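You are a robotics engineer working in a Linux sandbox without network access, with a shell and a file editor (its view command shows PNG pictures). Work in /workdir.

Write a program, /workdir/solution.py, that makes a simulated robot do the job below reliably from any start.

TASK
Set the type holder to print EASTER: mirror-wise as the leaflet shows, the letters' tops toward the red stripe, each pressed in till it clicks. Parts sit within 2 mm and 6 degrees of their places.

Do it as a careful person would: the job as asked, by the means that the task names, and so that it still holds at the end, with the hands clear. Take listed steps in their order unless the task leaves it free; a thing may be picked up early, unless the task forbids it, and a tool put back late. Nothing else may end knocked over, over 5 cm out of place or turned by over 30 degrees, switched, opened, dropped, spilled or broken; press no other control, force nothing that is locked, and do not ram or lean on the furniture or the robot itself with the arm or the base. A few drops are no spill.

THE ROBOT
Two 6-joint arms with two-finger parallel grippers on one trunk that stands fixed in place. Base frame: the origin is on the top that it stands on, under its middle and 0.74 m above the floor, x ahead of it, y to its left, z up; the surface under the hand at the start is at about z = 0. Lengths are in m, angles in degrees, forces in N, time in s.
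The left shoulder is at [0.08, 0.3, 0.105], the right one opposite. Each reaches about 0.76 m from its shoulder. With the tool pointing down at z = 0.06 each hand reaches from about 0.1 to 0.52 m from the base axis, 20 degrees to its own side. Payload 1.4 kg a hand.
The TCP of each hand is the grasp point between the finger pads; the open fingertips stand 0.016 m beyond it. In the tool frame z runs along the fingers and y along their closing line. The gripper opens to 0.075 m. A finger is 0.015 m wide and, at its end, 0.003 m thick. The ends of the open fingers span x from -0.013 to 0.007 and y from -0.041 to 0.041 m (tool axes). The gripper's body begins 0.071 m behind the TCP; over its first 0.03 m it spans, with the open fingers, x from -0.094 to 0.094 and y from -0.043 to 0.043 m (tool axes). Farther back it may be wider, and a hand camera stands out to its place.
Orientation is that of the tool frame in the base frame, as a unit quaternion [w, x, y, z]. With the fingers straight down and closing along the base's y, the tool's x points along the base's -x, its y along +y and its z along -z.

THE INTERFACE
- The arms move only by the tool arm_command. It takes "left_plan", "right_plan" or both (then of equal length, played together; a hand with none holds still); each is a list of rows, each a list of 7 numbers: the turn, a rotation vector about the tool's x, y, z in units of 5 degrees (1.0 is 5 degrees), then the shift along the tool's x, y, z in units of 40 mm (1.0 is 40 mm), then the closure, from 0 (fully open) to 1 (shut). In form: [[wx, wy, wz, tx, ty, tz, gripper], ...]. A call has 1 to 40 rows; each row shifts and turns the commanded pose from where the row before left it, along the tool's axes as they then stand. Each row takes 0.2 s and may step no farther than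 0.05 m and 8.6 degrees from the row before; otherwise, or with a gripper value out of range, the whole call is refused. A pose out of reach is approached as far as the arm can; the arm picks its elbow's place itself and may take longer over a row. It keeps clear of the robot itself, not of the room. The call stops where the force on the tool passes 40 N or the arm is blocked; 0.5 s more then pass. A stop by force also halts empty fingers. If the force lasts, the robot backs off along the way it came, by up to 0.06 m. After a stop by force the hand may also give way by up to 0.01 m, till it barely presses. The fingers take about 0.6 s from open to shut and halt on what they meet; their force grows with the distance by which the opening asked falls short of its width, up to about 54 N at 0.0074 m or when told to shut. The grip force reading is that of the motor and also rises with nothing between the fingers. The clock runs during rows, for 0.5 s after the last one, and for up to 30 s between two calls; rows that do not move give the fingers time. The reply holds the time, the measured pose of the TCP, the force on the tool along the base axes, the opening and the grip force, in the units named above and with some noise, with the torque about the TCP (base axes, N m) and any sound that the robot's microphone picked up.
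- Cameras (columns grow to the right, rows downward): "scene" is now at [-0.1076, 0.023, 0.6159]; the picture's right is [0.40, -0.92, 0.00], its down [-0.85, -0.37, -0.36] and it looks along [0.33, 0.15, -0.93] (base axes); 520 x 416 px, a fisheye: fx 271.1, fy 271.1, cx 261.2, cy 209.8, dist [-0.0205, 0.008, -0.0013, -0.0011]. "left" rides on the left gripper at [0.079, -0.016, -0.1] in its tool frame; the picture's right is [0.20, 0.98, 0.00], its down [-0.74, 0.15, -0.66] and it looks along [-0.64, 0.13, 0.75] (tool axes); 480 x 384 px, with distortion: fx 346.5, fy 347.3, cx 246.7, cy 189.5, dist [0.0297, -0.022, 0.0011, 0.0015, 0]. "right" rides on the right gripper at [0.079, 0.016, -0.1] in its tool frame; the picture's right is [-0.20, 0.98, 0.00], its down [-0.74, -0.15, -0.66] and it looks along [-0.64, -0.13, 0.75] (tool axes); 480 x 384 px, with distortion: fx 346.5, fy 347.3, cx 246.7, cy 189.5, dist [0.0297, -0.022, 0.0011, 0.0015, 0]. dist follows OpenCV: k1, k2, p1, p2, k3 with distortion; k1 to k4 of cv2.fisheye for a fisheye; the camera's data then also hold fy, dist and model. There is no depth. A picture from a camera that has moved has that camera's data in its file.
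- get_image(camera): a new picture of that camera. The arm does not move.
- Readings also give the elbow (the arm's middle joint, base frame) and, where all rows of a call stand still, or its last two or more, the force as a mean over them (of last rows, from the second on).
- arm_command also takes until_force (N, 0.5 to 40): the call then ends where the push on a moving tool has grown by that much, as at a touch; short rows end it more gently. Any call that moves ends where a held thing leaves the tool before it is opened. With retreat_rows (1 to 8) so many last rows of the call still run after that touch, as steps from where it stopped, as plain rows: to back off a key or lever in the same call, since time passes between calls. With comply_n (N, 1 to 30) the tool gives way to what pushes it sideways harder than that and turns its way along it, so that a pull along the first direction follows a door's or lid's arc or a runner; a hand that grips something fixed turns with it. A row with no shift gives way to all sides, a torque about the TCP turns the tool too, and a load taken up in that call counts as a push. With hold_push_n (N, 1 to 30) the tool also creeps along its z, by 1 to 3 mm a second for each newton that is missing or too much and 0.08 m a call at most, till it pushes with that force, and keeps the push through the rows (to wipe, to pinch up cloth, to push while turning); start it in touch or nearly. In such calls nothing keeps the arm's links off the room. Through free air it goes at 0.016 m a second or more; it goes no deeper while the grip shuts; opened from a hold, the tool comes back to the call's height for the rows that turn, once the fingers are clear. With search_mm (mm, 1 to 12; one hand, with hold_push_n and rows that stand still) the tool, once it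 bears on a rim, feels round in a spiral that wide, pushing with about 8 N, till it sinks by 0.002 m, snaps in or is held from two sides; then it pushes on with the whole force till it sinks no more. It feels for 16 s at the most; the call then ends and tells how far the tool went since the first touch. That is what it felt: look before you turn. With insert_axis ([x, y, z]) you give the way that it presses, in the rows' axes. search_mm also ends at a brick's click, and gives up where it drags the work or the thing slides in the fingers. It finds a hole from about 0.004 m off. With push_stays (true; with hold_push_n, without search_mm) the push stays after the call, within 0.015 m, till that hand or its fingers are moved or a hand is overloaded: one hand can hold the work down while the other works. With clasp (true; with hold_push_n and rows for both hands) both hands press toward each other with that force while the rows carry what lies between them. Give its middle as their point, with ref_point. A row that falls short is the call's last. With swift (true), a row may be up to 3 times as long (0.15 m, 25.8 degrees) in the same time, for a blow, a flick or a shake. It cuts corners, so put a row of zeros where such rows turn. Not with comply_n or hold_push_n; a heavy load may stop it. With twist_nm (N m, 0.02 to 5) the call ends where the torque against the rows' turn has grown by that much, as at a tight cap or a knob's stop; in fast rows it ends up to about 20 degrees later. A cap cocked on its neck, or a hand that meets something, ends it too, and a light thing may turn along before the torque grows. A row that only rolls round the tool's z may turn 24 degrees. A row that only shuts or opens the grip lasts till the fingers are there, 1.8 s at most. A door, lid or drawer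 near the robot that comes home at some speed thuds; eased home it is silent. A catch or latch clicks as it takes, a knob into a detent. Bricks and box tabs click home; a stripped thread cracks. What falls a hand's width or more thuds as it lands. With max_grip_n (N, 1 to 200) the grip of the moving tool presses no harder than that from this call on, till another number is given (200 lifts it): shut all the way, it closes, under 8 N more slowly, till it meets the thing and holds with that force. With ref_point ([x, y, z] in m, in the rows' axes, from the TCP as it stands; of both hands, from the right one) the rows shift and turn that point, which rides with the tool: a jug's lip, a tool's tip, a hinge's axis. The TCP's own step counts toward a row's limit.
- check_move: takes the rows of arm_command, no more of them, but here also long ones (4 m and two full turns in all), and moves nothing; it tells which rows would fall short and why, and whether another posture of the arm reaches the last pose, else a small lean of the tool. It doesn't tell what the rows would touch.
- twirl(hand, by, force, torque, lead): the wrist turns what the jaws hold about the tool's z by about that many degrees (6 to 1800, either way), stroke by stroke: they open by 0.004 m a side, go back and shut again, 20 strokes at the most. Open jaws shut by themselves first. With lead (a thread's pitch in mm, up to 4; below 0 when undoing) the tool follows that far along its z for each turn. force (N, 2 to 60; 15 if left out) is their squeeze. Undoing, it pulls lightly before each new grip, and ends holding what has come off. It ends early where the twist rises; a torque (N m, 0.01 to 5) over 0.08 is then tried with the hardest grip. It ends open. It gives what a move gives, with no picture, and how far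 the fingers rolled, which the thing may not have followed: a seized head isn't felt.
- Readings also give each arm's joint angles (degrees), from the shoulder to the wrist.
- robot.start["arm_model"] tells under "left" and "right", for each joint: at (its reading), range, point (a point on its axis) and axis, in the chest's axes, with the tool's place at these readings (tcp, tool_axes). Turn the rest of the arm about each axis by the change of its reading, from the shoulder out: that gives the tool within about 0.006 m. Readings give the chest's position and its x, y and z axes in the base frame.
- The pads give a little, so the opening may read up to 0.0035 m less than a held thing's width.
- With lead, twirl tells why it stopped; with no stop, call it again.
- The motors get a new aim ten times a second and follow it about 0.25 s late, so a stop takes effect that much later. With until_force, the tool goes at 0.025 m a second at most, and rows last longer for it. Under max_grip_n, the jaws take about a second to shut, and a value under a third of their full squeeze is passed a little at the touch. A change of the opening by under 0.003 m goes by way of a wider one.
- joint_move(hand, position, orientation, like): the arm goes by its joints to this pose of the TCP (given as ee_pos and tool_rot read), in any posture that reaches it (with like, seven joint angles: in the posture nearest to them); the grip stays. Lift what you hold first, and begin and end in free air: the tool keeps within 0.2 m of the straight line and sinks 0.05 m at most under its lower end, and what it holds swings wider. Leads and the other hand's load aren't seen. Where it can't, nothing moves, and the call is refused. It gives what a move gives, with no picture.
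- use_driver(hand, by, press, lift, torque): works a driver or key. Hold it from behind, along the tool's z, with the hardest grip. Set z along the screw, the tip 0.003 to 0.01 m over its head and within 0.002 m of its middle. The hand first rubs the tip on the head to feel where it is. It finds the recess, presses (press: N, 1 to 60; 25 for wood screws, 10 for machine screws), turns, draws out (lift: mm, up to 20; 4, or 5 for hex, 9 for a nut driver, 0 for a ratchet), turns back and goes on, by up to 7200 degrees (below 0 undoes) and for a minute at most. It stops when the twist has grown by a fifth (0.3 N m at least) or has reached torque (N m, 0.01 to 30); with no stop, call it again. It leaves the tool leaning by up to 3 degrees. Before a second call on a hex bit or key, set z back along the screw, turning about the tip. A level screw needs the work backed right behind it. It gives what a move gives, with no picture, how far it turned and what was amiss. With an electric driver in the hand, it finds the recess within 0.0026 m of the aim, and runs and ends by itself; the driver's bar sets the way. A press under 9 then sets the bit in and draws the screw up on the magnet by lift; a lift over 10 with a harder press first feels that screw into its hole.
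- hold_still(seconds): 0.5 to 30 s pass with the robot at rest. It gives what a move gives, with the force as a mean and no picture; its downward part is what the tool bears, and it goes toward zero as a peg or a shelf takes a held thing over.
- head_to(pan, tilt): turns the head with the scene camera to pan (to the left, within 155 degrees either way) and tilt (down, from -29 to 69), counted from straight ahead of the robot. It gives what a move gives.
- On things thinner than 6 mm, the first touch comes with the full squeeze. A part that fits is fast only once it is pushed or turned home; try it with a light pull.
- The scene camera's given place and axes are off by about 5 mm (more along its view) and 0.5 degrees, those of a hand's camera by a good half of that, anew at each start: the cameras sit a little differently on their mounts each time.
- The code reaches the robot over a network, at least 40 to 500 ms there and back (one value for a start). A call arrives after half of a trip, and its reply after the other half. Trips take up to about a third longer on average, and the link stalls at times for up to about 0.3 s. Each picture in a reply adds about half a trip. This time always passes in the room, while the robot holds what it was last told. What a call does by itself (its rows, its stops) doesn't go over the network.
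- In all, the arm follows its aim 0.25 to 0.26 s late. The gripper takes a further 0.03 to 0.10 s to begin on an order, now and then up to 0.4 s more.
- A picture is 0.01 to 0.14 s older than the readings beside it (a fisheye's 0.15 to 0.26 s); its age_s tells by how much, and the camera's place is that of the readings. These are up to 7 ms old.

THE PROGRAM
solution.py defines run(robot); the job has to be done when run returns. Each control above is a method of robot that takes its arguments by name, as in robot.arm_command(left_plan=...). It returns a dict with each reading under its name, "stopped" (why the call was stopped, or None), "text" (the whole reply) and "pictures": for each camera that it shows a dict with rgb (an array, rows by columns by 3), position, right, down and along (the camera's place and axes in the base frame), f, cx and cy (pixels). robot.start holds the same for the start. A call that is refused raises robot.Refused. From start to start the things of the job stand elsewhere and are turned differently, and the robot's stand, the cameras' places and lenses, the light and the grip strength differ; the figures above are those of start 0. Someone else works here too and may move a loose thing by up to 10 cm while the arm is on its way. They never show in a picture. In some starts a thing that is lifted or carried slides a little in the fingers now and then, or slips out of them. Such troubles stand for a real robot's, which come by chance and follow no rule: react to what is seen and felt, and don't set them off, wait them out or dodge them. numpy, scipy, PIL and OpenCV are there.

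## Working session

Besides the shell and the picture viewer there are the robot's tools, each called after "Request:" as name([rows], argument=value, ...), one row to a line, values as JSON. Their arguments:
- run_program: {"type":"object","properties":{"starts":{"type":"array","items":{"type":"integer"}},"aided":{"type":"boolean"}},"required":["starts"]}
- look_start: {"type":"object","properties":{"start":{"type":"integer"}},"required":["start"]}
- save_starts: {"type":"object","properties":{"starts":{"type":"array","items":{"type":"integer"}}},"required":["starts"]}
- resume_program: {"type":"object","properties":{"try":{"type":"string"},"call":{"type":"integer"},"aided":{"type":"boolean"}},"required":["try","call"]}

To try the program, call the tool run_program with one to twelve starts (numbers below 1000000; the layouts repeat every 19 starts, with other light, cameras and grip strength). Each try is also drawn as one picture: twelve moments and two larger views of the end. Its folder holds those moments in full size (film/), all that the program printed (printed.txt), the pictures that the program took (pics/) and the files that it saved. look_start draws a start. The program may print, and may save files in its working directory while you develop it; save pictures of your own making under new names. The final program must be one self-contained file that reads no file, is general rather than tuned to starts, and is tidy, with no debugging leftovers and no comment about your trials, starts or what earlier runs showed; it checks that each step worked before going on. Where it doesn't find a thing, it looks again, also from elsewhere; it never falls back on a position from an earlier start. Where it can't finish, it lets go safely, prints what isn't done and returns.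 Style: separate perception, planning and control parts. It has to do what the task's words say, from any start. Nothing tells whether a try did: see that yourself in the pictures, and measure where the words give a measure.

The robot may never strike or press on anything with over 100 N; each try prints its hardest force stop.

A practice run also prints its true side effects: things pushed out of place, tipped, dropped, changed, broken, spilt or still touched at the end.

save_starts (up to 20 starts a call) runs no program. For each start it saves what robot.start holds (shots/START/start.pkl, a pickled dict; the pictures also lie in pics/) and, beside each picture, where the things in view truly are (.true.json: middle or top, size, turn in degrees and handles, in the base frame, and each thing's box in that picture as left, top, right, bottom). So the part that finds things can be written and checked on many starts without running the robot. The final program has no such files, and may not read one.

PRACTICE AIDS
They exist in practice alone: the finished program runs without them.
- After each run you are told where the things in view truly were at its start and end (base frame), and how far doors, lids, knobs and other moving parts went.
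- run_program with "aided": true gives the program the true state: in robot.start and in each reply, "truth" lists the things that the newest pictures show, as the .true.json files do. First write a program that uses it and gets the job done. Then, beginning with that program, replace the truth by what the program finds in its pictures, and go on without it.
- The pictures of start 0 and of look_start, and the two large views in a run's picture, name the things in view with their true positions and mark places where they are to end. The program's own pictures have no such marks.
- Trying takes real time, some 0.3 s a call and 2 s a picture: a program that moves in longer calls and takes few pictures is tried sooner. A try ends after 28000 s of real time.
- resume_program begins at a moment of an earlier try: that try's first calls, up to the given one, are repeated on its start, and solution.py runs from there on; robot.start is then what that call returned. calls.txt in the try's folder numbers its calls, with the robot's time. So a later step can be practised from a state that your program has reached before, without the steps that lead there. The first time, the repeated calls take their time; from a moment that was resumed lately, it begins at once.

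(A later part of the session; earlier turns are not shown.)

```bash
cd /workdir; cat dev/p4*.py dev/p5*.py dev/p6*.py
```

```text
def top_view(view, camera, height, step):
    """A grid of points on a level over the whole work area, and their pixels."""
    xs, ys = np.arange(-0.04, 0.68, step), np.arange(-0.62, 0.62, step)
    points = np.stack([*np.meshgrid(xs, ys, indexing="ij"), np.full((len(xs), len(ys)), height)], -1)
    return points, view.project(apply(inverse(camera), points))


def find_outline(view, camera, edges, height, step, yaws):
    """Poses on a level at which the picture has edges like these, as (score, pose), best first."""
    points, pixels = top_view(view, camera, height, step)
    cues, which = np.unique(edges.cue, return_inverse=True)
    shown = ndimage.binary_erosion(sample(view.hidden, pixels) == 0, iterations=2)[..., None]
    slopes = [np.stack(np.gradient(ndimage.gaussian_filter(sample(view.channel(cue), pixels), 1.0)), -1) for cue in cues]
    directions = np.concatenate([shown * slope / (np.linalg.norm(slope, axis=2, keepdims=True) + 0.02)
                                 for slope in slopes], 2).astype(np.float32)
    radius = int(np.linalg.norm(edges.points, axis=1).max() / step) + 1
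    directions = np.pad(directions, ((radius, radius), (radius, radius), (0, 0)))
    found = []
    for yaw in yaws:
        rows, columns = np.round(apply(turn(Z, yaw), edges.points)[:, :2] / step).astype(int).T + radius
        kernel = np.zeros((2 * radius + 1, 2 * radius + 1, len(cues), 2), np.float32)
        np.add.at(kernel, (rows, columns, which), apply(turn(Z, yaw), edges.inward)[:, :2] / len(rows))
        scores = cv2.matchTemplate(directions, kernel.reshape(*kernel.shape[:2], -1), cv2.TM_CCORR)
        best = np.unravel_index(np.argmax(scores), scores.shape)
        found.append((scores[best], shift(points[best]) @ turn(Z, yaw)))
    return sorted(found, key=lambda item: -item[0])


def find_holder(view, camera, yaws, filled, covered=0):
    """The best fit of the holder anywhere in a picture, for these yaws."""
    guesses = []
    for _, pose in find_outline(view, camera, HOLDER_EDGES, HOLDER_TOP, 2.5 * MM, yaws):
        if len(guesses) < 4 and not any(is_near(pose, other, 8 * MM, 12) for other in guesses):
            guesses.append(pose)
    fits = [fit_holder(view, inverse(camera) @ guess, 3 * MM, filled, covered) for guess in guesses]
    return max(fits, key=lambda fit: fit.count * fit.support)


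def shows_holder(fit):
    return fit.support > 0.62 and fit.count > 80


def find_board(view, camera):
    score, pose = find_outline(view, camera, BOARD_EDGES, BOARD_THICKNESS, 5 * MM, range(0, 180, 2))[0]
    return pose if score > 0.25 else None


def find_leaflet(view, camera):
    score, pose = find_outline(view, camera, LEAFLET_EDGES, 0, 5 * MM, range(-140, -38, 2))[0]
    return pose if score > 0.45 else None


def spot_blocks(view, camera, world):
    """Rough places of the loose blocks in the scene picture, by their coloured sides."""
    step = 2.5 * MM
    points, pixels = top_view(view, camera, 18 * MM, step)
    excluded = view.hidden | fixture_mask(view, camera, world, 2)
    spots = []
    for letter in BODY_CHROMA:
        colour = sample(view.likeness(letter) * (excluded == 0), pixels)
        near, wide = (ndimage.uniform_filter(colour, size) * (size * step) ** 2 for size in (13, 25))
        area = near - 0.7 * (wide - near)
        peaked = ndimage.gaussian_filter(colour, 3)
        for peak in zip(*np.nonzero((peaked == ndimage.maximum_filter(peaked, 13)) & (area > 35 * MM * MM))):
            spots.append((area[peak], letter, points[peak] + 7 * MM * unit((points[peak] - camera[:3, 3]) * [1, 1, 0])))
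    blocks = []
    for area, letter, place in sorted(spots, key=lambda spot: -spot[0]):
        if all(np.linalg.norm((place - block.place)[:2]) > 22 * MM for block in blocks):
            blocks.append(Block(letter, shift([*place[:2], world.floor_height(place) + BLOCK_HALF[2]]), quality=area / MM ** 2))
    return blocks
class Arm:
    """Where an arm truly is at its readings.

    Sightings of the holder teach it the joints' offsets and sag, how the camera sits on its mount
    and where the arm's foot stands.
    """

    SPREAD = np.r_[[3] * 6, [5] * 6, np.radians([0.3] * 3), [3 * MM] * 3, np.radians([1] * 3), [8 * MM] * 3]
    NOISE = np.r_[np.radians([0.3] * 3), [0.8 * MM] * 3]
    WEIGHT = np.array([-40, 0, -130]) * MM  # the hand's centre of mass in the tool's frame

    def __init__(self, kinematics, mount):
        self.kinematics, self.mount = kinematics, mount
        self.tool_in_camera = inverse(mount)
        self.errors = np.zeros(len(self.SPREAD))
        self.sightings = []

    def droop(self, joints, errors):
        """How far the joints truly are beyond their readings."""
        links = self.kinematics.links(joints)
        weight = apply(links[-1] @ self.kinematics.tool, self.WEIGHT)
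        levers = [np.sum(np.cross(weight - apply(link, point), -Z) * (link[..., :3, :3] @ axis), -1)
                  for link, point, axis in zip(links, self.kinematics.points, self.kinematics.axes)]
        return errors[:6] + errors[6:12] * np.stack(levers, -1)

    def camera(self, joints, errors=None):
        errors = self.errors if errors is None else errors
        flange = self.kinematics.forward(joints + self.droop(joints, errors))
        return twist_pose(errors[18:]) @ flange @ self.mount @ twist_pose(errors[12:18])

    def tool(self, joints):
        return self.camera(joints) @ self.tool_in_camera

    def joints(self, tool):
        """The readings at which the tool truly has this pose."""
        held = self.mount @ twist_pose(self.errors[12:18]) @ self.tool_in_camera
        true = self.kinematics.solve(inverse(twist_pose(self.errors[18:])) @ tool @ inverse(held))
        return true - self.droop(true - self.droop(true, self.errors), self.errors)

    def margin(self, tool):
        return self.kinematics.margin(self.joints(tool))

    def learn(self, joints, holder, seen):
        """Takes in a sighting of the holder; gives how badly the sightings agree (1 is usual)."""
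        self.sightings.append((joints, inverse(holder), seen))
        all_joints, backs, seens = map(np.array, zip(*self.sightings))

        def misses(scaled):
            twists = pose_twist(backs @ self.camera(all_joints, scaled * self.SPREAD) @ seens)
            return np.r_[(twists / self.NOISE).ravel(), scaled]

        solution = least_squares(misses, self.errors / self.SPREAD, max_nfev=6)
        self.errors = solution.x * self.SPREAD
        return np.sqrt(2 * solution.cost / (6 * len(self.sightings)))

    def unlearn(self):
        self.errors, self.sightings = np.zeros_like(self.errors), []

    def points(self, joints, opening, load=None):
        """Points on the hand, its camera and its wrist, and on a block at load in the tool's frame."""
        riding = [hand_points(round(opening, 3)), apply(inverse(self.tool_in_camera), box_grid(*CAMERA_BODY, (3, 3, 2)))]
        if load is not None:
            riding.append(apply(load, box_grid(-BLOCK_HALF, BLOCK_HALF, (3, 3, 2))))
        kinematics = self.kinematics
        outward, sideways = -kinematics.axes[4], kinematics.axes[1]
        wrist = kinematics.wrist + box_grid(*WRIST_BODY, (4, 2, 2)) @ [outward, sideways, np.cross(outward, sideways)]
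        link = twist_pose(self.errors[18:]) @ kinematics.links(joints + self.droop(joints, self.errors))[3]
        return np.concatenate([apply(self.tool(joints), np.concatenate(riding)), apply(link, wrist)], -2)

    def fixtures(self):
        return [(twist_pose(self.errors[18:]) @ pose, half) for pose, half in ROBOT_BOXES]
# ======================================================================================
# Planning.
# ======================================================================================

HOVER = 32 * MM  # how far the hand waits above where it takes or leaves a block
CLEAR_HEIGHT = 62 * MM  # above all blocks, also the seated ones
GRIP_SLACK = 14 * MM
ENTRY_LEAN = 7  # about each of its level axes, as a block enters its slot
LANDING = np.array([-2.5 * MM, -2.5 * MM, SLOT_DEPTH + 4 * MM])  # its leading corner, from its seated place
YAWS = np.arange(0, 360, 15)
PITCHES = np.arange(-45, 31, 7.5)
# A grasp is a stand, that is the block's orientation under a hand of yaw 0, and the hand's pitch.
STANDS = np.array([turn(Z, yaw) @ rest for rest in RESTING for yaw in (0, 90, 180, 270)])
GRIPS = tool_pose(np.zeros(3), 0, PITCHES) @ shift(-FINGER_TIP * Z)  # fingertips at the block's middle
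GRASPS = inverse(STANDS)[:, None] @ GRIPS


def stand_index(poses):
    return np.argmax(np.einsum("...ij,sij->...s", poses[..., :3, :3], STANDS[:, :3, :3]), -1)


def grip_width(load):
    """The width between the fingers of a block at this pose in the tool's frame."""
    return 2 * BLOCK_HALF[np.argmax(np.abs(load[1, :3]))]


def strain(arm, boxes, tools, opening, hover=HOVER * Z):
    """The cost of poses of the tool: 0 with room all round, infinite where one can't be had."""
    joints = arm.joints(tools)
    margin = np.minimum(arm.kinematics.margin(joints), arm.margin(shift(hover) @ tools))
    cost, usable = np.full(margin.shape, np.inf), margin > 1.5
    if np.any(usable):
        gaps = clearances(boxes + arm.fixtures(), arm.points(joints[usable], opening)) / MM
        tightness = np.where(gaps > 1.5, (np.maximum(0, 10 - gaps) / 6) ** 2, np.inf).sum(-1)
        cost[usable] = tightness + (np.maximum(0, 11 - margin[usable]) / 8) ** 2
    return cost


def pitch_cost(pitch):
    return (pitch / 60) ** 2


@functools.cache
def releases(stand, pitch):
    """Ways to let go of a grasp: (the stand that the block falls into, the hand's pitch, cost)."""
    ways = []
    for roll, (index, released) in itertools.product((0, 90, -90), enumerate(PITCHES)):
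        lean = abs(released - PITCHES[pitch] - roll)
        if lean <= (30 if roll else 15):
            ways.append((stand_index(turn(Y, roll) @ STANDS[stand]), index, 4 * (lean / 30) ** 3))
    return ways


class Planner:
    """The cheapest way from a loose block to its slot.

    A block that a hand can't seat as it lies is put down and taken anew: to turn it, to roll it
    onto another face, or to pass it to the other hand.
    """

    REGRASP = 2.0

    def __init__(self, world, arms, letter, slot, place, block=None):
        self.world, self.arms = world, arms
        self.boxes = world.obstacles(without=block)
        self.seats = seated_pose(world.holder, slot) @ turn(Z, np.array([0, 180][:1 + (letter in TURNABLE)]))
        self.spots = self.free_spots()
        detours = sum(np.linalg.norm(self.spots - end, axis=1) for end in (place, self.seats[0, :3, 3]))
        stances = (shift(self.spots + 11 * MM * Z)[:, None] @ turn(Z, YAWS))[:, :, None] @ GRIPS
        self.stance_costs = {side: strain(arm, self.boxes, stances, 2 * BLOCK_HALF[1] + GRIP_SLACK) + pitch_cost(PITCHES)
                             + detours[:, None, None] / 4 for side, arm in arms.items()}
        seating = {side: np.full(GRASPS.shape[:2], np.inf) for side in arms}
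        for side, stand in itertools.product(arms, range(4)):
            seating[side][stand] = self.seating_costs(side, inverse(GRASPS[stand])).min(0)
        # What is left to pay with the block held in each grasp, and with it lying at each spot.
        self.held_costs = seating
        for _ in range(5):
            self.lying_costs = self.costs_of_lying()
            self.held_costs = {side: np.minimum(seating[side], self.costs_of_putting_down(side)) for side in arms}

    def free_spots(self):
        """Places with a flat floor and room round them."""
        spots = box_grid([0.10, -0.36, 0], [0.46, 0.36, 0], (10, 19, 1))
        spots[:, 2] = self.world.floor_height(spots)
        around = spots[:, None] + box_grid([-30 * MM, -30 * MM, 5 * MM], [30 * MM, 30 * MM, 5 * MM], (5, 5, 1))
        flat = np.ptp(self.world.floor_height(around), axis=1) < MM
        free = clearances(self.boxes + ROBOT_BOXES, around).min(1) > 2 * MM
        return spots[flat & free & (spots[:, 2] < HOLDER_TOP - MM)]

    def seating_costs(self, side, loads):
        """For each seat, the costs of setting in a block that is at these poses in the tool's frame."""
        tools = self.seats[:, None] @ inverse(loads)
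        leans = np.degrees(np.arccos(np.clip(-tools[..., 2, 2], -1, 1)))
        costs = strain(self.arms[side], self.boxes, shift(2 * MM * Z) @ tools, grip_width(loads[0]) + 4 * MM)
        return np.where(leans < 36, costs + 4 * pitch_cost(leans), np.inf)

    def costs_of_lying(self):
        """By stand, spot and the yaw of the hand that left the block there."""
        costs = np.inf
        for side, quarter in itertools.product(self.arms, range(4)):
            stances = np.roll(self.stance_costs[side], -quarter * len(YAWS) // 4, 1)
            held = self.held_costs[side][stand_index(turn(Z, -90 * quarter) @ STANDS)]
            costs = np.minimum(costs, (stances + held[:, None, None]).min(-1))
        return costs + self.REGRASP

    def costs_of_putting_down(self, side):
        cheapest = (self.stance_costs[side] + self.lying_costs[..., None]).min((1, 2), initial=np.inf)
        return np.array([[min(cheapest[falls, released] + cost for falls, released, cost in releases(stand, pitch))
                          for pitch in range(len(PITCHES))] for stand in range(len(STANDS))])

    def grasps(self, block):
        """The ways to take a block: (cost, side, tool in the block's frame, the way up)."""
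        options = []
        for side, stand in itertools.product(self.arms, range(len(STANDS))):
            up = block.pose[:3, :3] @ STANDS[stand, 2, :3]
            if up[2] > 0.65:
                opening = grip_width(inverse(GRASPS[stand, 0])) + GRIP_SLACK
                costs = strain(self.arms[side], self.boxes, block.pose @ GRASPS[stand], opening, HOVER * up)
                costs += pitch_cost(PITCHES) + self.held_costs[side][stand]
                options += [(cost, side, grasp, up) for cost, grasp in zip(costs, GRASPS[stand]) if cost < np.inf]
        return options

    def destinations(self, side, load):
        """Where to bring a block that is at load in the tool's frame: (cost, its pose, is a seat)."""
        misfits = pose_gap(GRASPS.reshape(-1, 4, 4), inverse(load))[1]
        stand, pitch = np.unravel_index(np.argmin(misfits), GRASPS.shape[:2])
        slid = max(0, np.linalg.norm(load[:3, 3] - FINGER_TIP * Z) - 5 * MM) / MM
        options = [(cost + slid, seat, True) for cost, seat in zip(self.seating_costs(side, load[None])[:, 0], self.seats)]
        for falls, released, extra in releases(stand, pitch):
            stances = self.stance_costs[side][..., released]
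            costs = stances + extra + np.minimum(self.lying_costs[falls], 1000)
            for spot, yaw in zip(*np.unravel_index(np.argsort(costs, None)[:8], costs.shape)):
                pose = turn(Z, YAWS[yaw]) @ turn(Y, PITCHES[released] - PITCHES[pitch]) @ STANDS[stand]
                options.append((costs[spot, yaw], shift(self.spots[spot] + half_height(pose) * Z) @ pose, False))
        return [option for option in options if option[0] < np.inf]


class Chooser:
    """Puts options in the order of their costs; with each setback it departs more from that order."""

    def __init__(self):
        self.setbacks = 0
        self.random = np.random.default_rng(0)

    def ranked(self, options):
        """Options are tuples that begin with their cost, which is left off."""
        spread = 0.8 * max(0, min(self.setbacks, 6) - 1)
        return [option[1:] for option in sorted(options, key=lambda option: option[0] + spread * self.random.random())]


def viewpoints(arm, world, pose):
    """Poses from which a hand's camera sees a thing at this pose, best also its upper face, with their costs.

    The camera looks down at a slant, as only the sides of an upright block show its colour.
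    """
    place = pose[:3, 3]
    yaws, pitches, heights, rises = box_grid([0, -30, 85 * MM, 0], [345, 15, 110 * MM, 0.36], (24, 4, 2, 3)).T
    tools = tool_pose(heights[:, None] * Z, yaws, pitches)
    cameras = tools @ inverse(arm.tool_in_camera)
    rays = unit(cameras[:, :3, 2] - rises[:, None] * cameras[:, :3, 1])
    distances = (place[2] - cameras[:, 2, 3]) / rays[:, 2]
    tools[:, :2, 3] = (place - cameras[:, :3, 3] - distances[:, None] * rays)[:, :2]
    sight_lines = place - np.linspace(0.2, 1, 9)[:, None] * (distances[:, None] * rays)[:, None]
    costs = strain(arm, world.obstacles(), tools, FULL_OPENING, 0 * Z) + 12 * distances + pitch_cost(pitches)
    costs += 6 * np.maximum(0, 0.5 + rays @ pose[:3, 2]) + 25 * np.maximum(0, -0.91 - rays[:, 2])
    costs += np.maximum(0, 3 - clearances(arm.fixtures(), sight_lines).min(1) / (10 * MM))
    return tools[costs < np.inf], costs[costs < np.inf]


def novelty_cost(tools, earlier):
    """Is high for poses that look the same way as earlier ones did."""
    return sum(np.maximum(0, 1.6 - pose_gap(tools, other)[1] / 90) ** 2 for other in earlier)


def park_pose(arm):
    """Off to the arm's own side, out of the scene camera's view of the table."""
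    foot = arm.kinematics.points[0]
    azimuth = 45 * np.sign(foot[1])
    return tool_pose(apply(turn(Z, azimuth), 0.22 * X) + [*foot[:2], 0.12], azimuth)


def joint_path(arm, waypoints, step):
    """Postures at most step and 7 degrees apart, from the first waypoint through the others."""
    path = [waypoints[0]]
    for start, end in zip(waypoints, waypoints[1:]):
        tools = arm.kinematics.forward(np.linspace(start, end, 11))
        distances, angles = pose_gap(tools[:-1], tools[1:])
        path += list(np.linspace(start, end, 1 + max(1, int(np.ceil(10 * max(distances.max() / step, angles.max() / 7)))))[1:])


def plan_routes(arm, world, start, end, opening, load):
    """Ways that keep above all blocks and clear of the rest, each as four postures.

    Each further way begins and ends otherwise than those before it, if it can.
    """
    boxes = world.obstacles() + arm.fixtures()
    foot = arm.kinematics.points[0]
    home = arm.joints(tool_pose([foot[0] + 0.21, 0.72 * foot[1], 0.12], 0))

    def sweep(first, second):
        return arm.points(joint_path(arm, [first, second], 12 * MM), opening, load)

    def retreats(joints):
        """Higher postures on the way home, each with the room on the way there."""
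        shares, rises = np.array([(0, 0), (0, 20), (0.12, 0), (0.25, 10), (0.5, 10), (1, 0)]).T
        postures = joints + shares[:, None] * (home - joints) * [1, 1, 1, 1, 1, 0]
        lacks = np.maximum(0, CLEAR_HEIGHT - arm.points(postures, opening, load)[..., 2].min(-1))
        postures = arm.joints(shift((lacks + rises * MM)[:, None] * Z) @ arm.tool(postures))
        postures = [*postures[arm.kinematics.margin(postures) > 1], joints]
        return [(via, clearances(boxes, sweep(joints, via)).min()) for via in postures]

    @functools.cache
    def room(pair):
        (out, out_room), (into, into_room) = exits[pair[0]], entries[pair[1]]
        # An end that is tight in itself only must not get tighter.
        ends = min(out_room + max(0, 15 * MM - exits[-1][1]), into_room + max(0, 15 * MM - entries[-1][1]))
        points = sweep(out, into)
        headroom = max(points[..., 2].min() - CLEAR_HEIGHT + 18 * MM, 3 * MM)
        return min(ends, headroom, clearances(boxes, points).min())

    exits, entries = retreats(start), retreats(end)
    pairs = sorted(itertools.product(range(len(exits)), range(len(entries))), key=sum)
    while pairs:
        best = next((pair for pair in pairs if room(pair) > 13 * MM), None) or max(pairs, key=room)
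        if room(best) <= 0:
            return
        yield start, exits[best[0]][0], entries[best[1]][0], end
        pairs.remove(best)
        pairs.sort(key=lambda pair: np.equal(pair, best).sum())


def leaning(corner, offset, share=1.0):
    """A block's pose in the frame of its seat, with one lower corner (two signs) leading.

    offset is where that corner is from its seated place, counted toward the corner and up.
    """
    about, lean = BLOCK_HALF * [*corner, -1], share * ENTRY_LEAN
    return shift(np.multiply(offset, [*corner, 1])) @ turn(Y, lean * corner[0], about) @ turn(X, -lean * corner[1], about)


def corner_offset(corner, pose):
    """The offset, as in leaning, of a block at this pose in the frame of its seat."""
    point = BLOCK_HALF * [*corner, -1]
    return (apply(pose, point) - point) * [*corner, 1]


def entry_corners(arm, world, seat, load):
    """The corners by which a held block can enter its slot, best first; away from seated ones it lands more freely."""
    corners = box_grid([-1, -1], [1, 1], (2, 2))
    poses = seat @ np.array([leaning(corner, LANDING) for corner in corners])
    costs = strain(arm, world.obstacles(), poses @ inverse(load), grip_width(load), 10 * MM * Z)
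    costs += 2 * ((corners[:, 0] * (seat[:3, 0] @ world.holder[:3, 0])) < 0)
    return [corners[index] for index in np.argsort(costs) if costs[index] < np.inf]
```

```bash
cd /workdir; sed -n 1,300p dev/p7*.py
```

```text
# ======================================================================================
# Control.
# ======================================================================================

ROW_UNITS = np.r_[np.radians([5] * 3), [40 * MM] * 3]
MOST_ROWS = 40
BUMP_FORCE = 12  # N; ends a move near things
LIGHT_FORCE = 1.5  # N; keeps a block in touch and lets it slide


class Setback(Exception):
    """A step did not work out. The job goes on from a fresh look at the table."""


class Hand:
    """Moves one arm by true poses and looks through its camera."""

    def __init__(self, robot, side):
        self.robot, self.side, self.reply = robot, side, robot.start
        chest = pose_of(np.array(robot.start["chest axes"]).T, robot.start["chest position"])
        self.arm = Arm(Kinematics(robot.start["arm_model"][side], chest),
                       inverse(self.reading) @ View(robot.start["pictures"][side]).read_pose)
        self.closure = 0.0
        self.white = USUAL_WHITE
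        self.tool_sightings = []
        self.calibrated = False
        self.clicked = False
        self.load = None  # the block that it holds, with its pose in the camera's frame
        self.view_of(robot.start["pictures"][side])

    @property
    def reading(self):
        w, x, y, z = self.reply[self.side + "_tool_rot"]
        return pose_of(Rotation.from_quat([x, y, z, w]).as_matrix(), self.reply[self.side + "_ee_pos"])

    @property
    def opening(self):
        return self.reply[self.side + "_finger_gap"]

    @property
    def joints(self):
        return self.arm.kinematics.solve(self.reading)

    @property
    def camera(self):
        return self.arm.camera(self.joints)

    @property
    def tool(self):
        return self.arm.tool(self.joints)

    @property
    def load_in_tool(self):
        return self.load and inverse(self.arm.tool_in_camera) @ self.load.pose

    def view_of(self, picture):
        """The first pictures with open fingers also tell where the tool is from the camera."""
        view = View(picture, self.white)
        if len(self.tool_sightings) < 5 and self.opening > FULL_OPENING - 3 * MM:
            tool = locate_tool(view, inverse(self.arm.mount), self.opening)
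            if tool is not None:
                self.tool_sightings.append(tool[:3, 3])
                self.arm.tool_in_camera = pose_of(tool[:3, :3], np.median(self.tool_sightings, 0))
        hide_hand(view, self.arm.tool_in_camera, self.opening + 2 * MM)
        return view

    def look(self):
        reply = self.robot.get_image(camera=self.side)
        self.listen(reply)
        return self.view_of(reply["pictures"][self.side])

    def listen(self, reply):
        self.clicked |= any(sound in str(reply.get("heard")) for sound in ("snap", "click"))

    def measure_load(self, view):
        """Measures how the block sits in the fingers; tells whether it could."""
        seen = follow_block(view, self.load.letter, self.load.pose, self.arm.tool_in_camera[:3, 1])
        if seen:
            self.load.pose = seen.pose
            self.load.read |= seen.read
        return bool(seen)

    def command(self, rows, **options):
        """Plays rows and tells why they were stopped, if they were."""
        self.reply = self.robot.arm_command(**{self.side + "_plan": rows}, **options)
        self.listen(self.reply)
        if self.load and self.opening < 1.5 * BLOCK_HALF.min():
            letter, self.load = self.load.letter, None
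            raise Setback(f"the {letter} slipped out of the fingers")
        return self.reply["stopped"]

    def rows(self, postures):
        tools = self.arm.kinematics.forward(postures)
        twists = pose_twist(inverse(tools[:-1]) @ tools[1:]) / ROW_UNITS
        return [[*map(float, twist), self.closure] for twist in twists]

    def still(self, count):
        return [[0.0] * 6 + [self.closure]] * count

    def postures(self, *tools):
        postures = self.arm.joints(np.array(tools))
        if self.arm.kinematics.margin(postures).min() < -4:
            raise Setback(f"a place is out of the {self.side} arm's reach")
        return postures

    def move(self, tool, step=10 * MM, **options):
        """A short straight move. Tells why it was stopped, if it was."""
        rows = self.rows(joint_path(self.arm, [self.joints, *self.postures(tool)], step))
        return self.command(rows[:MOST_ROWS - 1] + self.still(1), **options)

    def lift(self, up=Z):
        """Straight up to where the hand waits, or as far toward that as the arm reaches."""
        tools = shift(np.linspace(HOVER, 0, 5)[:, None] * up) @ self.tool
        self.move(tools[np.argmax(self.arm.margin(tools) > -2)])

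    def press(self, force, *tools):
        """Presses down, while the arm's aim takes the steps from one of these poses to the next."""
        down = unit(self.rows(self.postures(self.tool, shift(-3 * MM * Z) @ self.tool))[0][3:6])
        rows = self.rows(joint_path(self.arm, self.postures(*tools), 1.5 * MM)) if tools else self.still(7)
        self.command(rows[:MOST_ROWS - 3] + self.still(3), hold_push_n=force, insert_axis=down.tolist())

    def free_way(self, world, goals, opening):
        """Postures on a way to the first goal that the robot finds free, also on to the second; or None.

        The way comes in two parts: away from where the hand is, and on from there.
        """
        routes = plan_routes(self.arm, world, self.joints, goals[0], opening, self.load_in_tool)
        for start, out, into, end in itertools.islice(routes, 4):
            parts = [joint_path(self.arm, leg, 32 * MM) for leg in ([start, out], [out, out, into, into, end])]
            path = np.concatenate(parts)
            samples = path[np.linspace(0, len(path) - 1, min(len(path), MOST_ROWS)).astype(int)]
            verdict = self.robot.check_move(**{self.side + "_plan": self.rows(np.r_[samples, goals[1:]])})
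            if not verdict.get(self.side + " hand would fall short"):
                return parts
        return None

    def travel(self, world, tool, opening=None, onward=None):
        """Goes round all obstacles to a pose, if there is a way there and on to the pose onward."""
        goals = self.arm.joints(np.array([tool, tool if onward is None else onward]))
        if self.arm.kinematics.margin(goals).min() < 0:
            return False
        way = self.free_way(world, goals, max(self.opening, opening or 0))
        if way is None:
            return False
        away, across = way
        rows = self.rows(away)
        if opening is not None:
            self.closure = float(1 - opening / FULL_OPENING)
        rows += self.rows(across) + self.still(2)
        for first in range(0, len(rows), MOST_ROWS):
            stopped = self.command(rows[first:first + MOST_ROWS])
            if stopped:
                raise Setback(stopped)
        if not is_near(self.tool, tool, 5 * MM, 3):
            self.move(tool)
        return True

    def grip(self, opening):
        self.closure = float(1 - opening / FULL_OPENING)
        self.command(self.still(2))

    def let_go(self):
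        self.load = None
        self.grip(min(self.opening + GRIP_SLACK, FULL_OPENING))
        self.lift()


class Lookout:
    """Keeps what is known of the table up to date, with the head and with one hand at a time."""

    SEARCH_PLACES = box_grid([0.13, -0.45, 0.015], [0.43, 0.45, 0.015], (3, 7, 1))

    def __init__(self, robot):
        self.robot = robot
        self.hands = {side: Hand(robot, side) for side in ("right", "left")}
        self.arms = {side: hand.arm for side, hand in self.hands.items()}
        self.hand = self.hands["right"]  # the one at work; the other is parked
        self.world = World()
        self.chooser = Chooser()
        self.white = USUAL_WHITE
        self.pan = None

    def park(self, hand):
        pose, opening = park_pose(hand.arm), None if hand.load else FULL_OPENING
        if not is_near(hand.tool, pose, 25 * MM, 15) and not hand.travel(self.world, pose, opening):
            hand.lift()
            raise Setback(f"the {hand.side} arm finds no way aside")

    def use(self, side):
        """Sets a hand to work, with the other one out of its way."""
        if side != self.hand.side:
            self.park(self.hand)
            self.hand = self.hands[side]
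        if not self.hand.calibrated:
            self.calibrate(self.hand)
        return self.hand

    def scene_view(self, pan):
        if pan != self.pan:
            self.robot.head_to(pan=pan, tilt=60)
            self.robot.hold_still(seconds=0.5)
            self.pan = pan
        return View(self.robot.get_image(camera="scene")["pictures"]["scene"], self.white)

    def survey(self):
        """Parks the arms and finds all things anew in the scene picture."""
        world = self.world
        for hand in (self.hand, *self.hands.values()):
            self.park(hand)
        yaw = 0 if world.holder is None else angle_about(Z, X, world.holder[:3, 0])
        for pan, spread in ((0, 10), (0, 180), (-25, 180), (25, 180))[world.holder is None:]:
            view = self.scene_view(pan)
            fit = find_holder(view, view.read_pose, yaw + np.arange(-spread, spread + 1, 5), world.filled)
            if shows_holder(fit):
                break
        else:
            raise Setback("the type holder is not to be seen")
        world.holder = levelled(view.read_pose @ fit.pose, HOLDER_TOP)
        self.white = white_point(view, fit.pose)
        view = self.scene_view(pan)
        world.board, world.leaflet = find_board(view, view.read_pose), find_leaflet(view, view.read_pose)
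        world.blocks = spot_blocks(view, view.read_pose, world)

    def go_to_see(self, pose, sides, earlier=()):
        """Brings one of these hands to where it sees a thing, and from elsewhere than earlier."""
        options = []
        for side in sides:
            tools, costs = viewpoints(self.arms[side], self.world, pose)
            costs = costs + novelty_cost(tools, earlier) + 0.4 * (side != self.hand.side) + 0.3 * (side == "left")
            costs += np.abs(self.arms[side].joints(tools) - self.hands[side].joints).max(-1, initial=0) / 500
            options += [(cost, side, tool) for cost, tool in zip(costs, tools)]
        for side, tool in self.chooser.ranked(options)[:40:3]:
            hand = self.use(side) if len(sides) > 1 else self.hands[side]
            if hand.travel(self.world, tool, FULL_OPENING):
                return hand
        return None

    def calibrate(self, hand):
        """Shows a hand the holder from several sides, so that it learns where it truly is."""
        arm, holder, earlier = hand.arm, self.world.holder, []
        arm.unlearn()
        for along in (0, 30, -30, 0, 50, -50, 0):
            if not self.go_to_see(holder @ shift(along * MM * X), [hand.side], earlier):
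                continue
            earlier.append(hand.tool)
            view = hand.look()
            fit = fit_holder(view, inverse(hand.camera) @ holder, (9 if arm.sightings else 18) * MM, self.world.filled)
            if shows_holder(fit):
                if arm.learn(hand.joints, holder, fit.pose) > 2.5:
                    break
                hand.white = white_point(view, fit.pose)
                if len(arm.sightings) == 4:
                    hand.calibrated = True
                    return
            elif len(earlier) > len(arm.sightings) + 1:
                break
        arm.unlearn()
        raise Setback(f"the {hand.side} hand does not see the holder where it was")

    def inspect(self, pose, letter, patience):
        """The block of this letter near a pose, seen from so many sides that its letter shows; or None."""
        earlier, sightings, best = [], [], None
        while len(earlier) < (4 if best else patience) and not (best and best.read):
            hand = self.go_to_see(pose, list(self.hands), earlier)
            if not hand:
                break
            earlier.append(hand.tool)
            view, place = hand.look(), pose[:3, 3]
            seen = [block for block in blocks_in_view(view, hand.camera, self.world, place, 0.12) if block.quality > 1.45]
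            for block in seen:
                self.world.note(block)
            mine = [block for block in seen if block.letter == letter]
            if mine:
                block = min(mine, key=lambda block: np.linalg.norm(block.place - place))
                sightings = sightings * int(np.linalg.norm(block.place - place) < 15 * MM) + [(view, hand.camera)]
                best = block if block.read else settle_stand(block, sightings)
                pose = best.pose
        if best:
            self.world.note(best)
        return best

    def find(self, letter, near):
        """A loose block of this letter: where the scene picture has one, else anywhere on the table."""
        def by_nearness(poses):
            return sorted(poses, key=lambda pose: np.linalg.norm(pose[:3, 3] - near))

        for again in (False, True):
            if again:
                self.survey()
            for pose in by_nearness(block.pose for block in self.world.blocks if block.letter == letter):
                block = (again or np.linalg.norm(pose[:3, 3] - near) < 0.45) and self.inspect(pose, letter, 1 + 2 * again)
                if block:
                    return block
        for pose in by_nearness(shift(self.SEARCH_PLACES)):
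            block = self.inspect(pose, letter, 1)
            if block:
                return block
        self.chooser.setbacks += 4
        raise Setback(f"no {letter} is to be seen")
```

```bash
cd /workdir; sed -n 300,600p dev/p7*.py; cat dev/dbg.py; cat dev/sum.py; cat dev/ed.py
```

```text
    def track_block(self, block):
        """Measures anew the block that the hand is about to take."""
        camera = self.hand.camera
        seen = follow_block(self.hand.look(), block.letter, inverse(camera) @ block.pose, Z @ camera[:3, :3])
        if not seen or not is_near(camera @ seen.pose, block.pose, 14 * MM, 10):
            raise Setback(f"the {block.letter} is not where it was")
        block.pose = camera @ seen.pose

    def sight_holder(self, view):
        """The holder's pose as the hand sees it now."""
        hand, world = self.hand, self.world
        covered = view.outline(apply(hand.load.pose, BLOCK_CORNERS), 4) if hand.load else 0
        fit = fit_holder(view, inverse(hand.camera) @ world.holder, 6 * MM, world.filled, covered)
        if not shows_holder(fit) or is_off_by_a_slot(view, fit, world.filled, covered):
            raise Setback("the holder is not where it was")
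        world.holder = levelled(hand.camera @ fit.pose, HOLDER_TOP)
        return hand.camera @ fit.pose

    def unseen_slots(self):
        """Reads the holder with a hand's camera. Gives the slots in which the right letter does not show."""
        unseen, earlier = set(range(len(WORD))), []
        for _ in range(4):
            place = np.mean([seated_pose(self.world.holder, slot)[:3, 3] for slot in unseen], 0)
            hand = self.go_to_see(shift(place), list(self.hands), earlier)
            if not hand:
                break
            earlier.append(hand.tool)
            view = hand.look()
            holder = inverse(hand.camera) @ self.sight_holder(view)
            unseen = {slot for slot in unseen if not shows_letter(view, WORD[slot], seated_pose(holder, slot))}
            if not unseen & self.world.filled:
                break
        return unseen


class Insertion:
    """Sets the block in the hand, which waits over its slot, into that slot.

    The arm is too soft to meet the slot's play. So the block leans, lands with one corner well
    inside the slot, and slides till that corner lies against both walls; then it stands up.
    """

    AT_WALL = -0.6 * MM
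    LONGEST_STROKE = 18 * MM

    def __init__(self, lookout, seat):
        self.lookout, self.hand, self.letter = lookout, lookout.hand, lookout.hand.load.letter
        self.seat, self.seat_in_holder = seat, inverse(lookout.world.holder) @ seat

    def tool_for(self, pose):
        """The tool's pose for a pose of the block in the frame of its seat."""
        return self.seat @ pose @ inverse(self.hand.load_in_tool)

    def measure(self, view):
        """The block's pose in the frame of its seat."""
        self.seat = self.lookout.sight_holder(view) @ self.seat_in_holder
        return inverse(self.seat) @ self.hand.camera @ self.hand.load.pose

    def steer(self, pose, tolerance):
        """Brings the block to a pose in the air; tells whether it came near without a touch."""
        for _ in range(4):
            if self.hand.move(self.tool_for(pose), until_force=BUMP_FORCE):
                return False
            view = self.hand.look()
            if pose[2, 3] > HOVER - 2 * MM and not self.hand.measure_load(view):
                raise Setback(f"the {self.letter} does not show well in the fingers")
            reached = self.measure(view)
            if is_near(reached, pose, tolerance, 2):
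                break
        return face_match(view, self.letter, self.hand.load.pose) > 0.65 and is_near(reached, pose, 2.5 * tolerance, 4)

    def slide_in(self, corner):
        """From the landing pose on till the block stands upright, with a light push all the way."""
        hand, aim = self.hand, LANDING
        hand.press(LIGHT_FORCE)
        for _ in range(6):
            view = hand.look()
            if hand.clicked:
                break
            offset = corner_offset(corner, self.measure(view))
            short = offset[:2] < self.AT_WALL
            if offset[2] < SLOT_DEPTH / 4 or not short.any():
                break
            stroke = np.r_[np.where(short, 3 * MM - offset[:2], -0.15 * aim[:2]), 0]
            before, aim = aim, np.minimum(aim + stroke, self.LONGEST_STROKE)
            hand.press(LIGHT_FORCE, *(self.tool_for(leaning(corner, at)) for at in (before, aim)))
        stages = ((aim, 1), (aim * [0.4, 0.4, 1], 0), (aim * Z, 0))
        hand.press(LIGHT_FORCE, *(self.tool_for(leaning(corner, *stage)) for stage in stages))

    def press_home(self):
        """Tells whether the block is down in its slot; it is pressed there till it clicks."""
        hand = self.hand
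        hand.press(10)
        is_down = hand.clicked or self.measure(hand.look())[2, 3] < SLOT_DEPTH / 2
        if is_down and not hand.clicked:
            hand.press(20)
        hand.press(LIGHT_FORCE)
        if is_down and not hand.clicked:
            # The fingertips may stand on the holder, so they take the block higher up.
            hand.grip(hand.opening + GRIP_SLACK / 2)
            hand.move(shift(6 * MM * Z) @ hand.tool)
            hand.grip(0)
            hand.press(25)
            hand.press(LIGHT_FORCE)
        return is_down

    def run(self):
        hand = self.hand
        corners = entry_corners(hand.arm, self.lookout.world, self.seat, hand.load_in_tool)[:2]
        hand.clicked = False
        for corner in 2 * corners:
            if (self.steer(leaning(corner, LANDING * [1, 1, 0] + HOVER * Z), 3 * MM)
                    and self.steer(leaning(corner, LANDING), 1.6 * MM)):
                self.slide_in(corner)
                if self.press_home():
                    return
            hand.move(shift(self.seat[2, 3] * Z + HOVER * Z - (hand.camera @ hand.load.pose)[2, 3] * Z) @ hand.tool)
        raise Setback(f"the {self.letter} does not find its slot")


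class Job:
    """Sets the word, letter by letter."""

    STEPS_PER_LETTER = 16
    SETBACKS_PER_LETTER = 9

    def __init__(self, robot):
        self.troubles = (Setback, robot.Refused)
        self.lookout = Lookout(robot)
        self.world, self.chooser = self.lookout.world, self.lookout.chooser
        self.unclicked = set()

    def planner(self, slot, place, block=None):
        return Planner(self.world, self.lookout.arms, WORD[slot], slot, place, block)

    def pick(self, block, slot):
        for side, grasp, up in self.chooser.ranked(self.planner(slot, block.place, block).grasps(block))[:10]:
            hand, width = self.lookout.use(side), grip_width(inverse(grasp))
            if hand.travel(self.world, shift(HOVER * up) @ block.pose @ grasp, width + GRIP_SLACK, block.pose @ grasp):
                break
        else:
            raise Setback(f"no hand can take the {block.letter}")
        height, tolerance = HOVER, 5 * MM
        for _ in range(6):
            self.lookout.track_block(block)
            if is_near(hand.tool, shift(height * up) @ block.pose @ grasp, tolerance, 3):
                if not height:
                    break
                height, tolerance = 0, 2.5 * MM
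            if hand.move(shift(height * up) @ block.pose @ grasp, until_force=BUMP_FORCE):
                raise Setback(f"the fingers met something on their way to the {block.letter}")
        hand.grip(0)
        if not -4.5 * MM < hand.opening - width < 2.5 * MM:
            hand.grip(width + GRIP_SLACK)
            raise Setback(f"the fingers did not close on the {block.letter}")
        self.world.blocks.remove(block)
        hand.load = Block(block.letter, inverse(hand.camera) @ block.pose, True, block.read)
        hand.lift(up)

    def deliver(self, slot, may_seat):
        """Takes the block in the hand to its slot, or to where it is best taken anew."""
        hand = self.lookout.hand
        may_seat = hand.measure_load(hand.look()) and hand.load.read and may_seat
        load = hand.load_in_tool
        options = self.chooser.ranked(self.planner(slot, hand.tool[:3, 3]).destinations(hand.side, load))
        for pose, is_seat in [option for option in options if may_seat or not option[1]][:10]:
            if hand.travel(self.world, shift(HOVER * Z) @ pose @ inverse(load), onward=pose @ inverse(load)):
                return self.seat(hand, slot, pose) if is_seat else self.put_down(hand, pose)
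        raise Setback(f"the {hand.load.letter} can't be brought anywhere")

    def put_down(self, hand, pose):
        view, letter = hand.look(), hand.load.letter
        hand.measure_load(view)
        view.hidden |= view.outline(apply(hand.load.pose, BLOCK_CORNERS), 6)
        if blocks_in_view(view, hand.camera, self.world, pose[:3, 3], 35 * MM):
            raise Setback(f"a block lies where the {letter} was to be put")
        tool = pose @ inverse(hand.load_in_tool)
        if not hand.move(shift(7 * MM * Z) @ tool, until_force=BUMP_FORCE):
            hand.move(shift(-5 * MM * Z) @ tool, 1.5 * MM, until_force=4)
        elif (hand.tool - tool)[2, 3] > 9 * MM:
            raise Setback(f"something is in the way of the {letter}")
        self.world.note(Block(letter, pose))
        hand.let_go()

    def seat(self, hand, slot, pose):
        Insertion(self.lookout, pose).run()
        self.world.filled.add(slot)
        if not hand.clicked:
            self.unclicked.add(slot)
        hand.let_go()

    def set_letter(self, slot):
        """Works at one slot till it is filled or the steps are used up."""
        lookout, letter = self.lookout, WORD[slot]
        near, stale, failures, self.chooser.setbacks = None, True, 0, 0
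        for _ in range(self.STEPS_PER_LETTER):
            try:
                if stale:
                    lookout.survey()
                    lookout.use(lookout.hand.side)
                    stale = False
                if not lookout.hand.load:
                    self.pick(lookout.find(letter, self.world.holder[:3, 3] if near is None else near), slot)
                    failures = 0
                self.deliver(slot, may_seat=failures < 2)
                near = lookout.hand.tool[:3, 3]
            except self.troubles as trouble:
                print(f"Setback with the {letter}: {trouble}")
                stale, failures = True, failures + 1
                self.chooser.setbacks += 1
            if slot in self.world.filled or self.chooser.setbacks >= self.SETBACKS_PER_LETTER:
                break
        if lookout.hand.load:
            self.attempt(self.give_up, slot)

    def give_up(self, slot):
        """Leaves the hand empty: the block goes to a free spot, or else straight down till it touches."""
        hand = self.lookout.hand
        self.attempt(self.deliver, slot, False)
        if hand.load:
            hand.move(shift(-hand.tool[2, 3] * Z) @ hand.tool, 4 * MM, until_force=6)
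            hand.let_go()

    def attempt(self, step, *arguments):
        """The result of a step, or None after a setback."""
        try:
            return step(*arguments)
        except self.troubles as trouble:
            print(f"Setback: {trouble}")
            return None

    def proofread(self):
        self.lookout.survey()
        return self.lookout.unseen_slots()

    def run(self):
        slots = range(len(WORD))
        for slot in [*slots, *slots]:
            if slot not in self.world.filled:
                self.set_letter(slot)
        unseen = self.attempt(self.proofread)
        if unseen is None:
            unseen = self.attempt(self.proofread)
        self.attempt(self.lookout.park, self.lookout.hand)
        faults = {"not set": set(slots) - self.world.filled, "no click was heard": self.unclicked,
                  "not seen in its slot": self.world.filled & set(slots if unseen is None else unseen)}
        for fault, faulty in faults.items():
            for slot in sorted(faulty):
                print(f"Not done: letter {slot + 1} ({WORD[slot]}), {fault}.")
        if not any(faults.values()):
            print(f"{WORD} is set: each letter clicked in and was seen in its slot.")


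def run(robot):
    Job(robot).run()

# ---- debug wrappers ----
import pickle,time,traceback
np.set_printoptions(precision=1, suppress=True, linewidth=220)
def dbg(*a):
    with open('dbg.txt','a') as f: print(*a,file=f)
def tw(T): return pose_twist(T)*[57.3,57.3,57.3,1e3,1e3,1e3]
def desc(T): return '(%.0f,%.0f,%.0f y%d p%d)'%(*(T[:3,3]*1e3),round(angle_about(Z,Y,T[:3,1])),round(angle_about(T[:3,1],-Z,T[:3,2])))
LOG=[]; CALLS=[0]; JOB=[]
def wrapf(owner,name,after):
    f=owner[name] if isinstance(owner,dict) else getattr(owner,name)
    def g(*a,**k):
        r=f(*a,**k); after(r,*a,**k); return r
    if isinstance(owner,dict): owner[name]=g
    else: setattr(owner,name,g)
def before(owner,name,fn):
    f=getattr(owner,name)
    def g(*a,**k):
        fn(*a,**k); return f(*a,**k)
    setattr(owner,name,g)
def _cmd(r,h,rows,**o):
    x=h.reply; extra=[l for l in x['text'].split('\n') if not l.startswith(('left_','right_','time','chest','head','left joints','right joints','stopped'))]
    dbg('    #%d %.0fs'%(CALLS[0],x['time_s']),h.side[0],len(rows),{k:v for k,v in o.items() if k!='insert_axis'} or '',desc(h.tool),'F',x[h.side+'_contact_force'],'gap %.1f'%(h.opening*1e3),(r or '')[:110],*extra)
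wrapf(Hand,'command',_cmd)
wrapf(Hand,'travel',lambda r,h,w,T,*a,**k: dbg('   travel',h.side,desc(T),r,*([tw(inverse(T)@h.tool)] if r else [])))
def _look(r,h):
    import copy
    LOG.append(dict(n=CALLS[0],side=h.side,pic=LASTPIC[0],camera=h.camera,tool=h.arm.tool_in_camera,opening=h.opening,white=h.white,load=copy.deepcopy(h.load and vars(h.load)),world=copy.deepcopy({**vars(JOB[0].world),'blocks':[vars(b) for b in JOB[0].world.blocks]})))
LASTPIC=[None]
wrapf(Hand,'look',_look)
wrapf(Arm,'learn',lambda r,a,j,H,seen: dbg('   learn %.2f'%r))
wrapf(globals(),'shows_holder',lambda r,f: dbg('   #%d holder %.2f %d'%(CALLS[0],f.support,f.count),r))
wrapf(globals(),'follow_block',lambda r,v,l,g,*a: dbg('   #%d follow'%CALLS[0],l,r and ('%.2f'%r.quality,r.read),*([tw(inverse(g)@r.pose)] if r else [])))
wrapf(globals(),'blocks_in_view',lambda r,*a: dbg('   #%d seen'%CALLS[0],*['%s%s%.2f%s'%(b.letter,'+' if b.read else '?',b.quality,tw(b.pose)) for b in r]))
wrapf(Lookout,'survey',lambda r,j: dbg('  survey',tw(j.world.holder)[2:5],j.world.board is not None,j.world.leaflet is not None,*['%s(%.0f,%.0f)'%(b.letter,*b.place[:2]*1e3) for b in j.world.blocks]))
wrapf(Insertion,'measure',lambda r,j,v: dbg('   block',tw(r),'load',tw(j.hand.load_in_tool)[3:],'face %.2f'%face_match(v,j.letter,j.hand.load.pose)))
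wrapf(globals(),'corner_offset',lambda r,*a: dbg('   corner',r*1e3))
wrapf(globals(),'shows_letter',lambda r,v,l,s: dbg('   shows',l,r,'%.2f'%face_match(v,l,s)))
wrapf(globals(),'settle_stand',lambda r,b,s: dbg('   settled',len(s),'%.2f'%r.quality,r.read,r.place*1e3,'face',r.pose[:3,2],'y',r.pose[:3,1]))
wrapf(Insertion,'steer',lambda r,*a: dbg('   steer',r))
for c,ns in ((Job,('pick','deliver','seat','put_down','give_up','proofread')),(Lookout,('find','calibrate')),(Insertion,('slide_in','press_home'))):
    for n in ns: before(c,n,lambda j,*a,n=n,**k: dbg(' ',n.upper(),*[x if isinstance(x,(int,str,np.ndarray)) and np.size(x)<3 else getattr(x,'letter','') for x in a]))
class Spy:
    def __init__(s,r): s.r=r; s.start=r.start; s.Refused=r.Refused
    def __getattr__(s,n):
        f=getattr(s.r,n)
        def g(**k):
            CALLS[0]+=1; x=f(**k)
            if n!='arm_command' and x.get('heard'): dbg('   HEARD in',n,x['heard'])
            if n=='get_image':
                LASTPIC[0]=x['pictures'][k['camera']]
                if k['camera']=='scene': LOG.append(dict(n=CALLS[0],side='scene',pic=LASTPIC[0],filled=set(JOB[0].world.filled)))
                if 'truth' in x: LOG.append(dict(n=CALLS[0],side='truth',truth=x['truth']))
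            if n=='check_move' and any('short' in key and v for key,v in x.items()): dbg('   check:',x['text'][:500].replace('\n',' | '))
            return x
        return g
_print=print
def print(*a,**k):
    if 'file' in k: return _print(*a,**k)
    _print(*a); dbg('PRINT',*a)
def run(robot):
    t=time.process_time()
    try:
        JOB.append(Job(Spy(robot))); JOB[0].run()
    except Exception: dbg(traceback.format_exc()); raise
    finally:
        dbg('cpu',time.process_time()-t)
        for e in LOG:
            if 'pic' in e: e['pic']={**e['pic'],'rgb':cv2.imencode('.png',np.asarray(e['pic']['rgb']))[1]}
        pickle.dump(robot.start,open('start.pkl','wb'))
        for k in range(0,len(LOG),80): pickle.dump(LOG[k:k+80],open('log%02d.pkl'%(k//80),'wb'))
import sys,glob,re
for d in sorted(sum([glob.glob(f'/workdir/runs/{int(r):03d}_*') for r in sys.argv[1:]],[])):
    t=open(d+'/dbg.txt').read()
    seats=[]
    for part in t.split('  SEAT')[1:]:
        part=re.split(r'  (?:survey|PROOFREAD|FIND)',part)[0]
        side=re.search(r'#\d+ \d+s (\w)',part)
        seats.append('%s%d/%d%s'%(side and side[1],part.count('SLIDE_IN'),part.count('corner'),'' if 'snap' in part else '!')+('x%d'%part.count('steer False') if 'steer False' in part else ''))
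    print(d.split('/')[-1],'picks',t.count('  PICK'),'seats',*seats,'learn',*[x for x in re.findall(r'learn (\S+)',t)][3::4],re.findall(r'cpu (\d+)',t))
    seen={}
    for i,l in enumerate(t.split('\n')):
        if l.startswith(('PRINT','Traceback','   check:','   HEARD')) and 'is set' not in l: seen.setdefault(l[:35] if 'check:' in l else l[:130],[]).append(i+1)
    for l,ns in seen.items(): print('    ',len(ns),'x',l,ns[:4])
def edit(p,*pairs):
    p='/workdir/dev/'+p; s=open(p).read()
    for old,new in pairs:
        if isinstance(old,tuple): a=s.index(old[0]); b=s.index(old[1],a) if old[1] else len(s); s=s[:a]+new+s[b:]
        else:
            assert s.count(old)==1,(p,old,s.count(old)); s=s.replace(old,new)
    open(p,'w').write(s)
```

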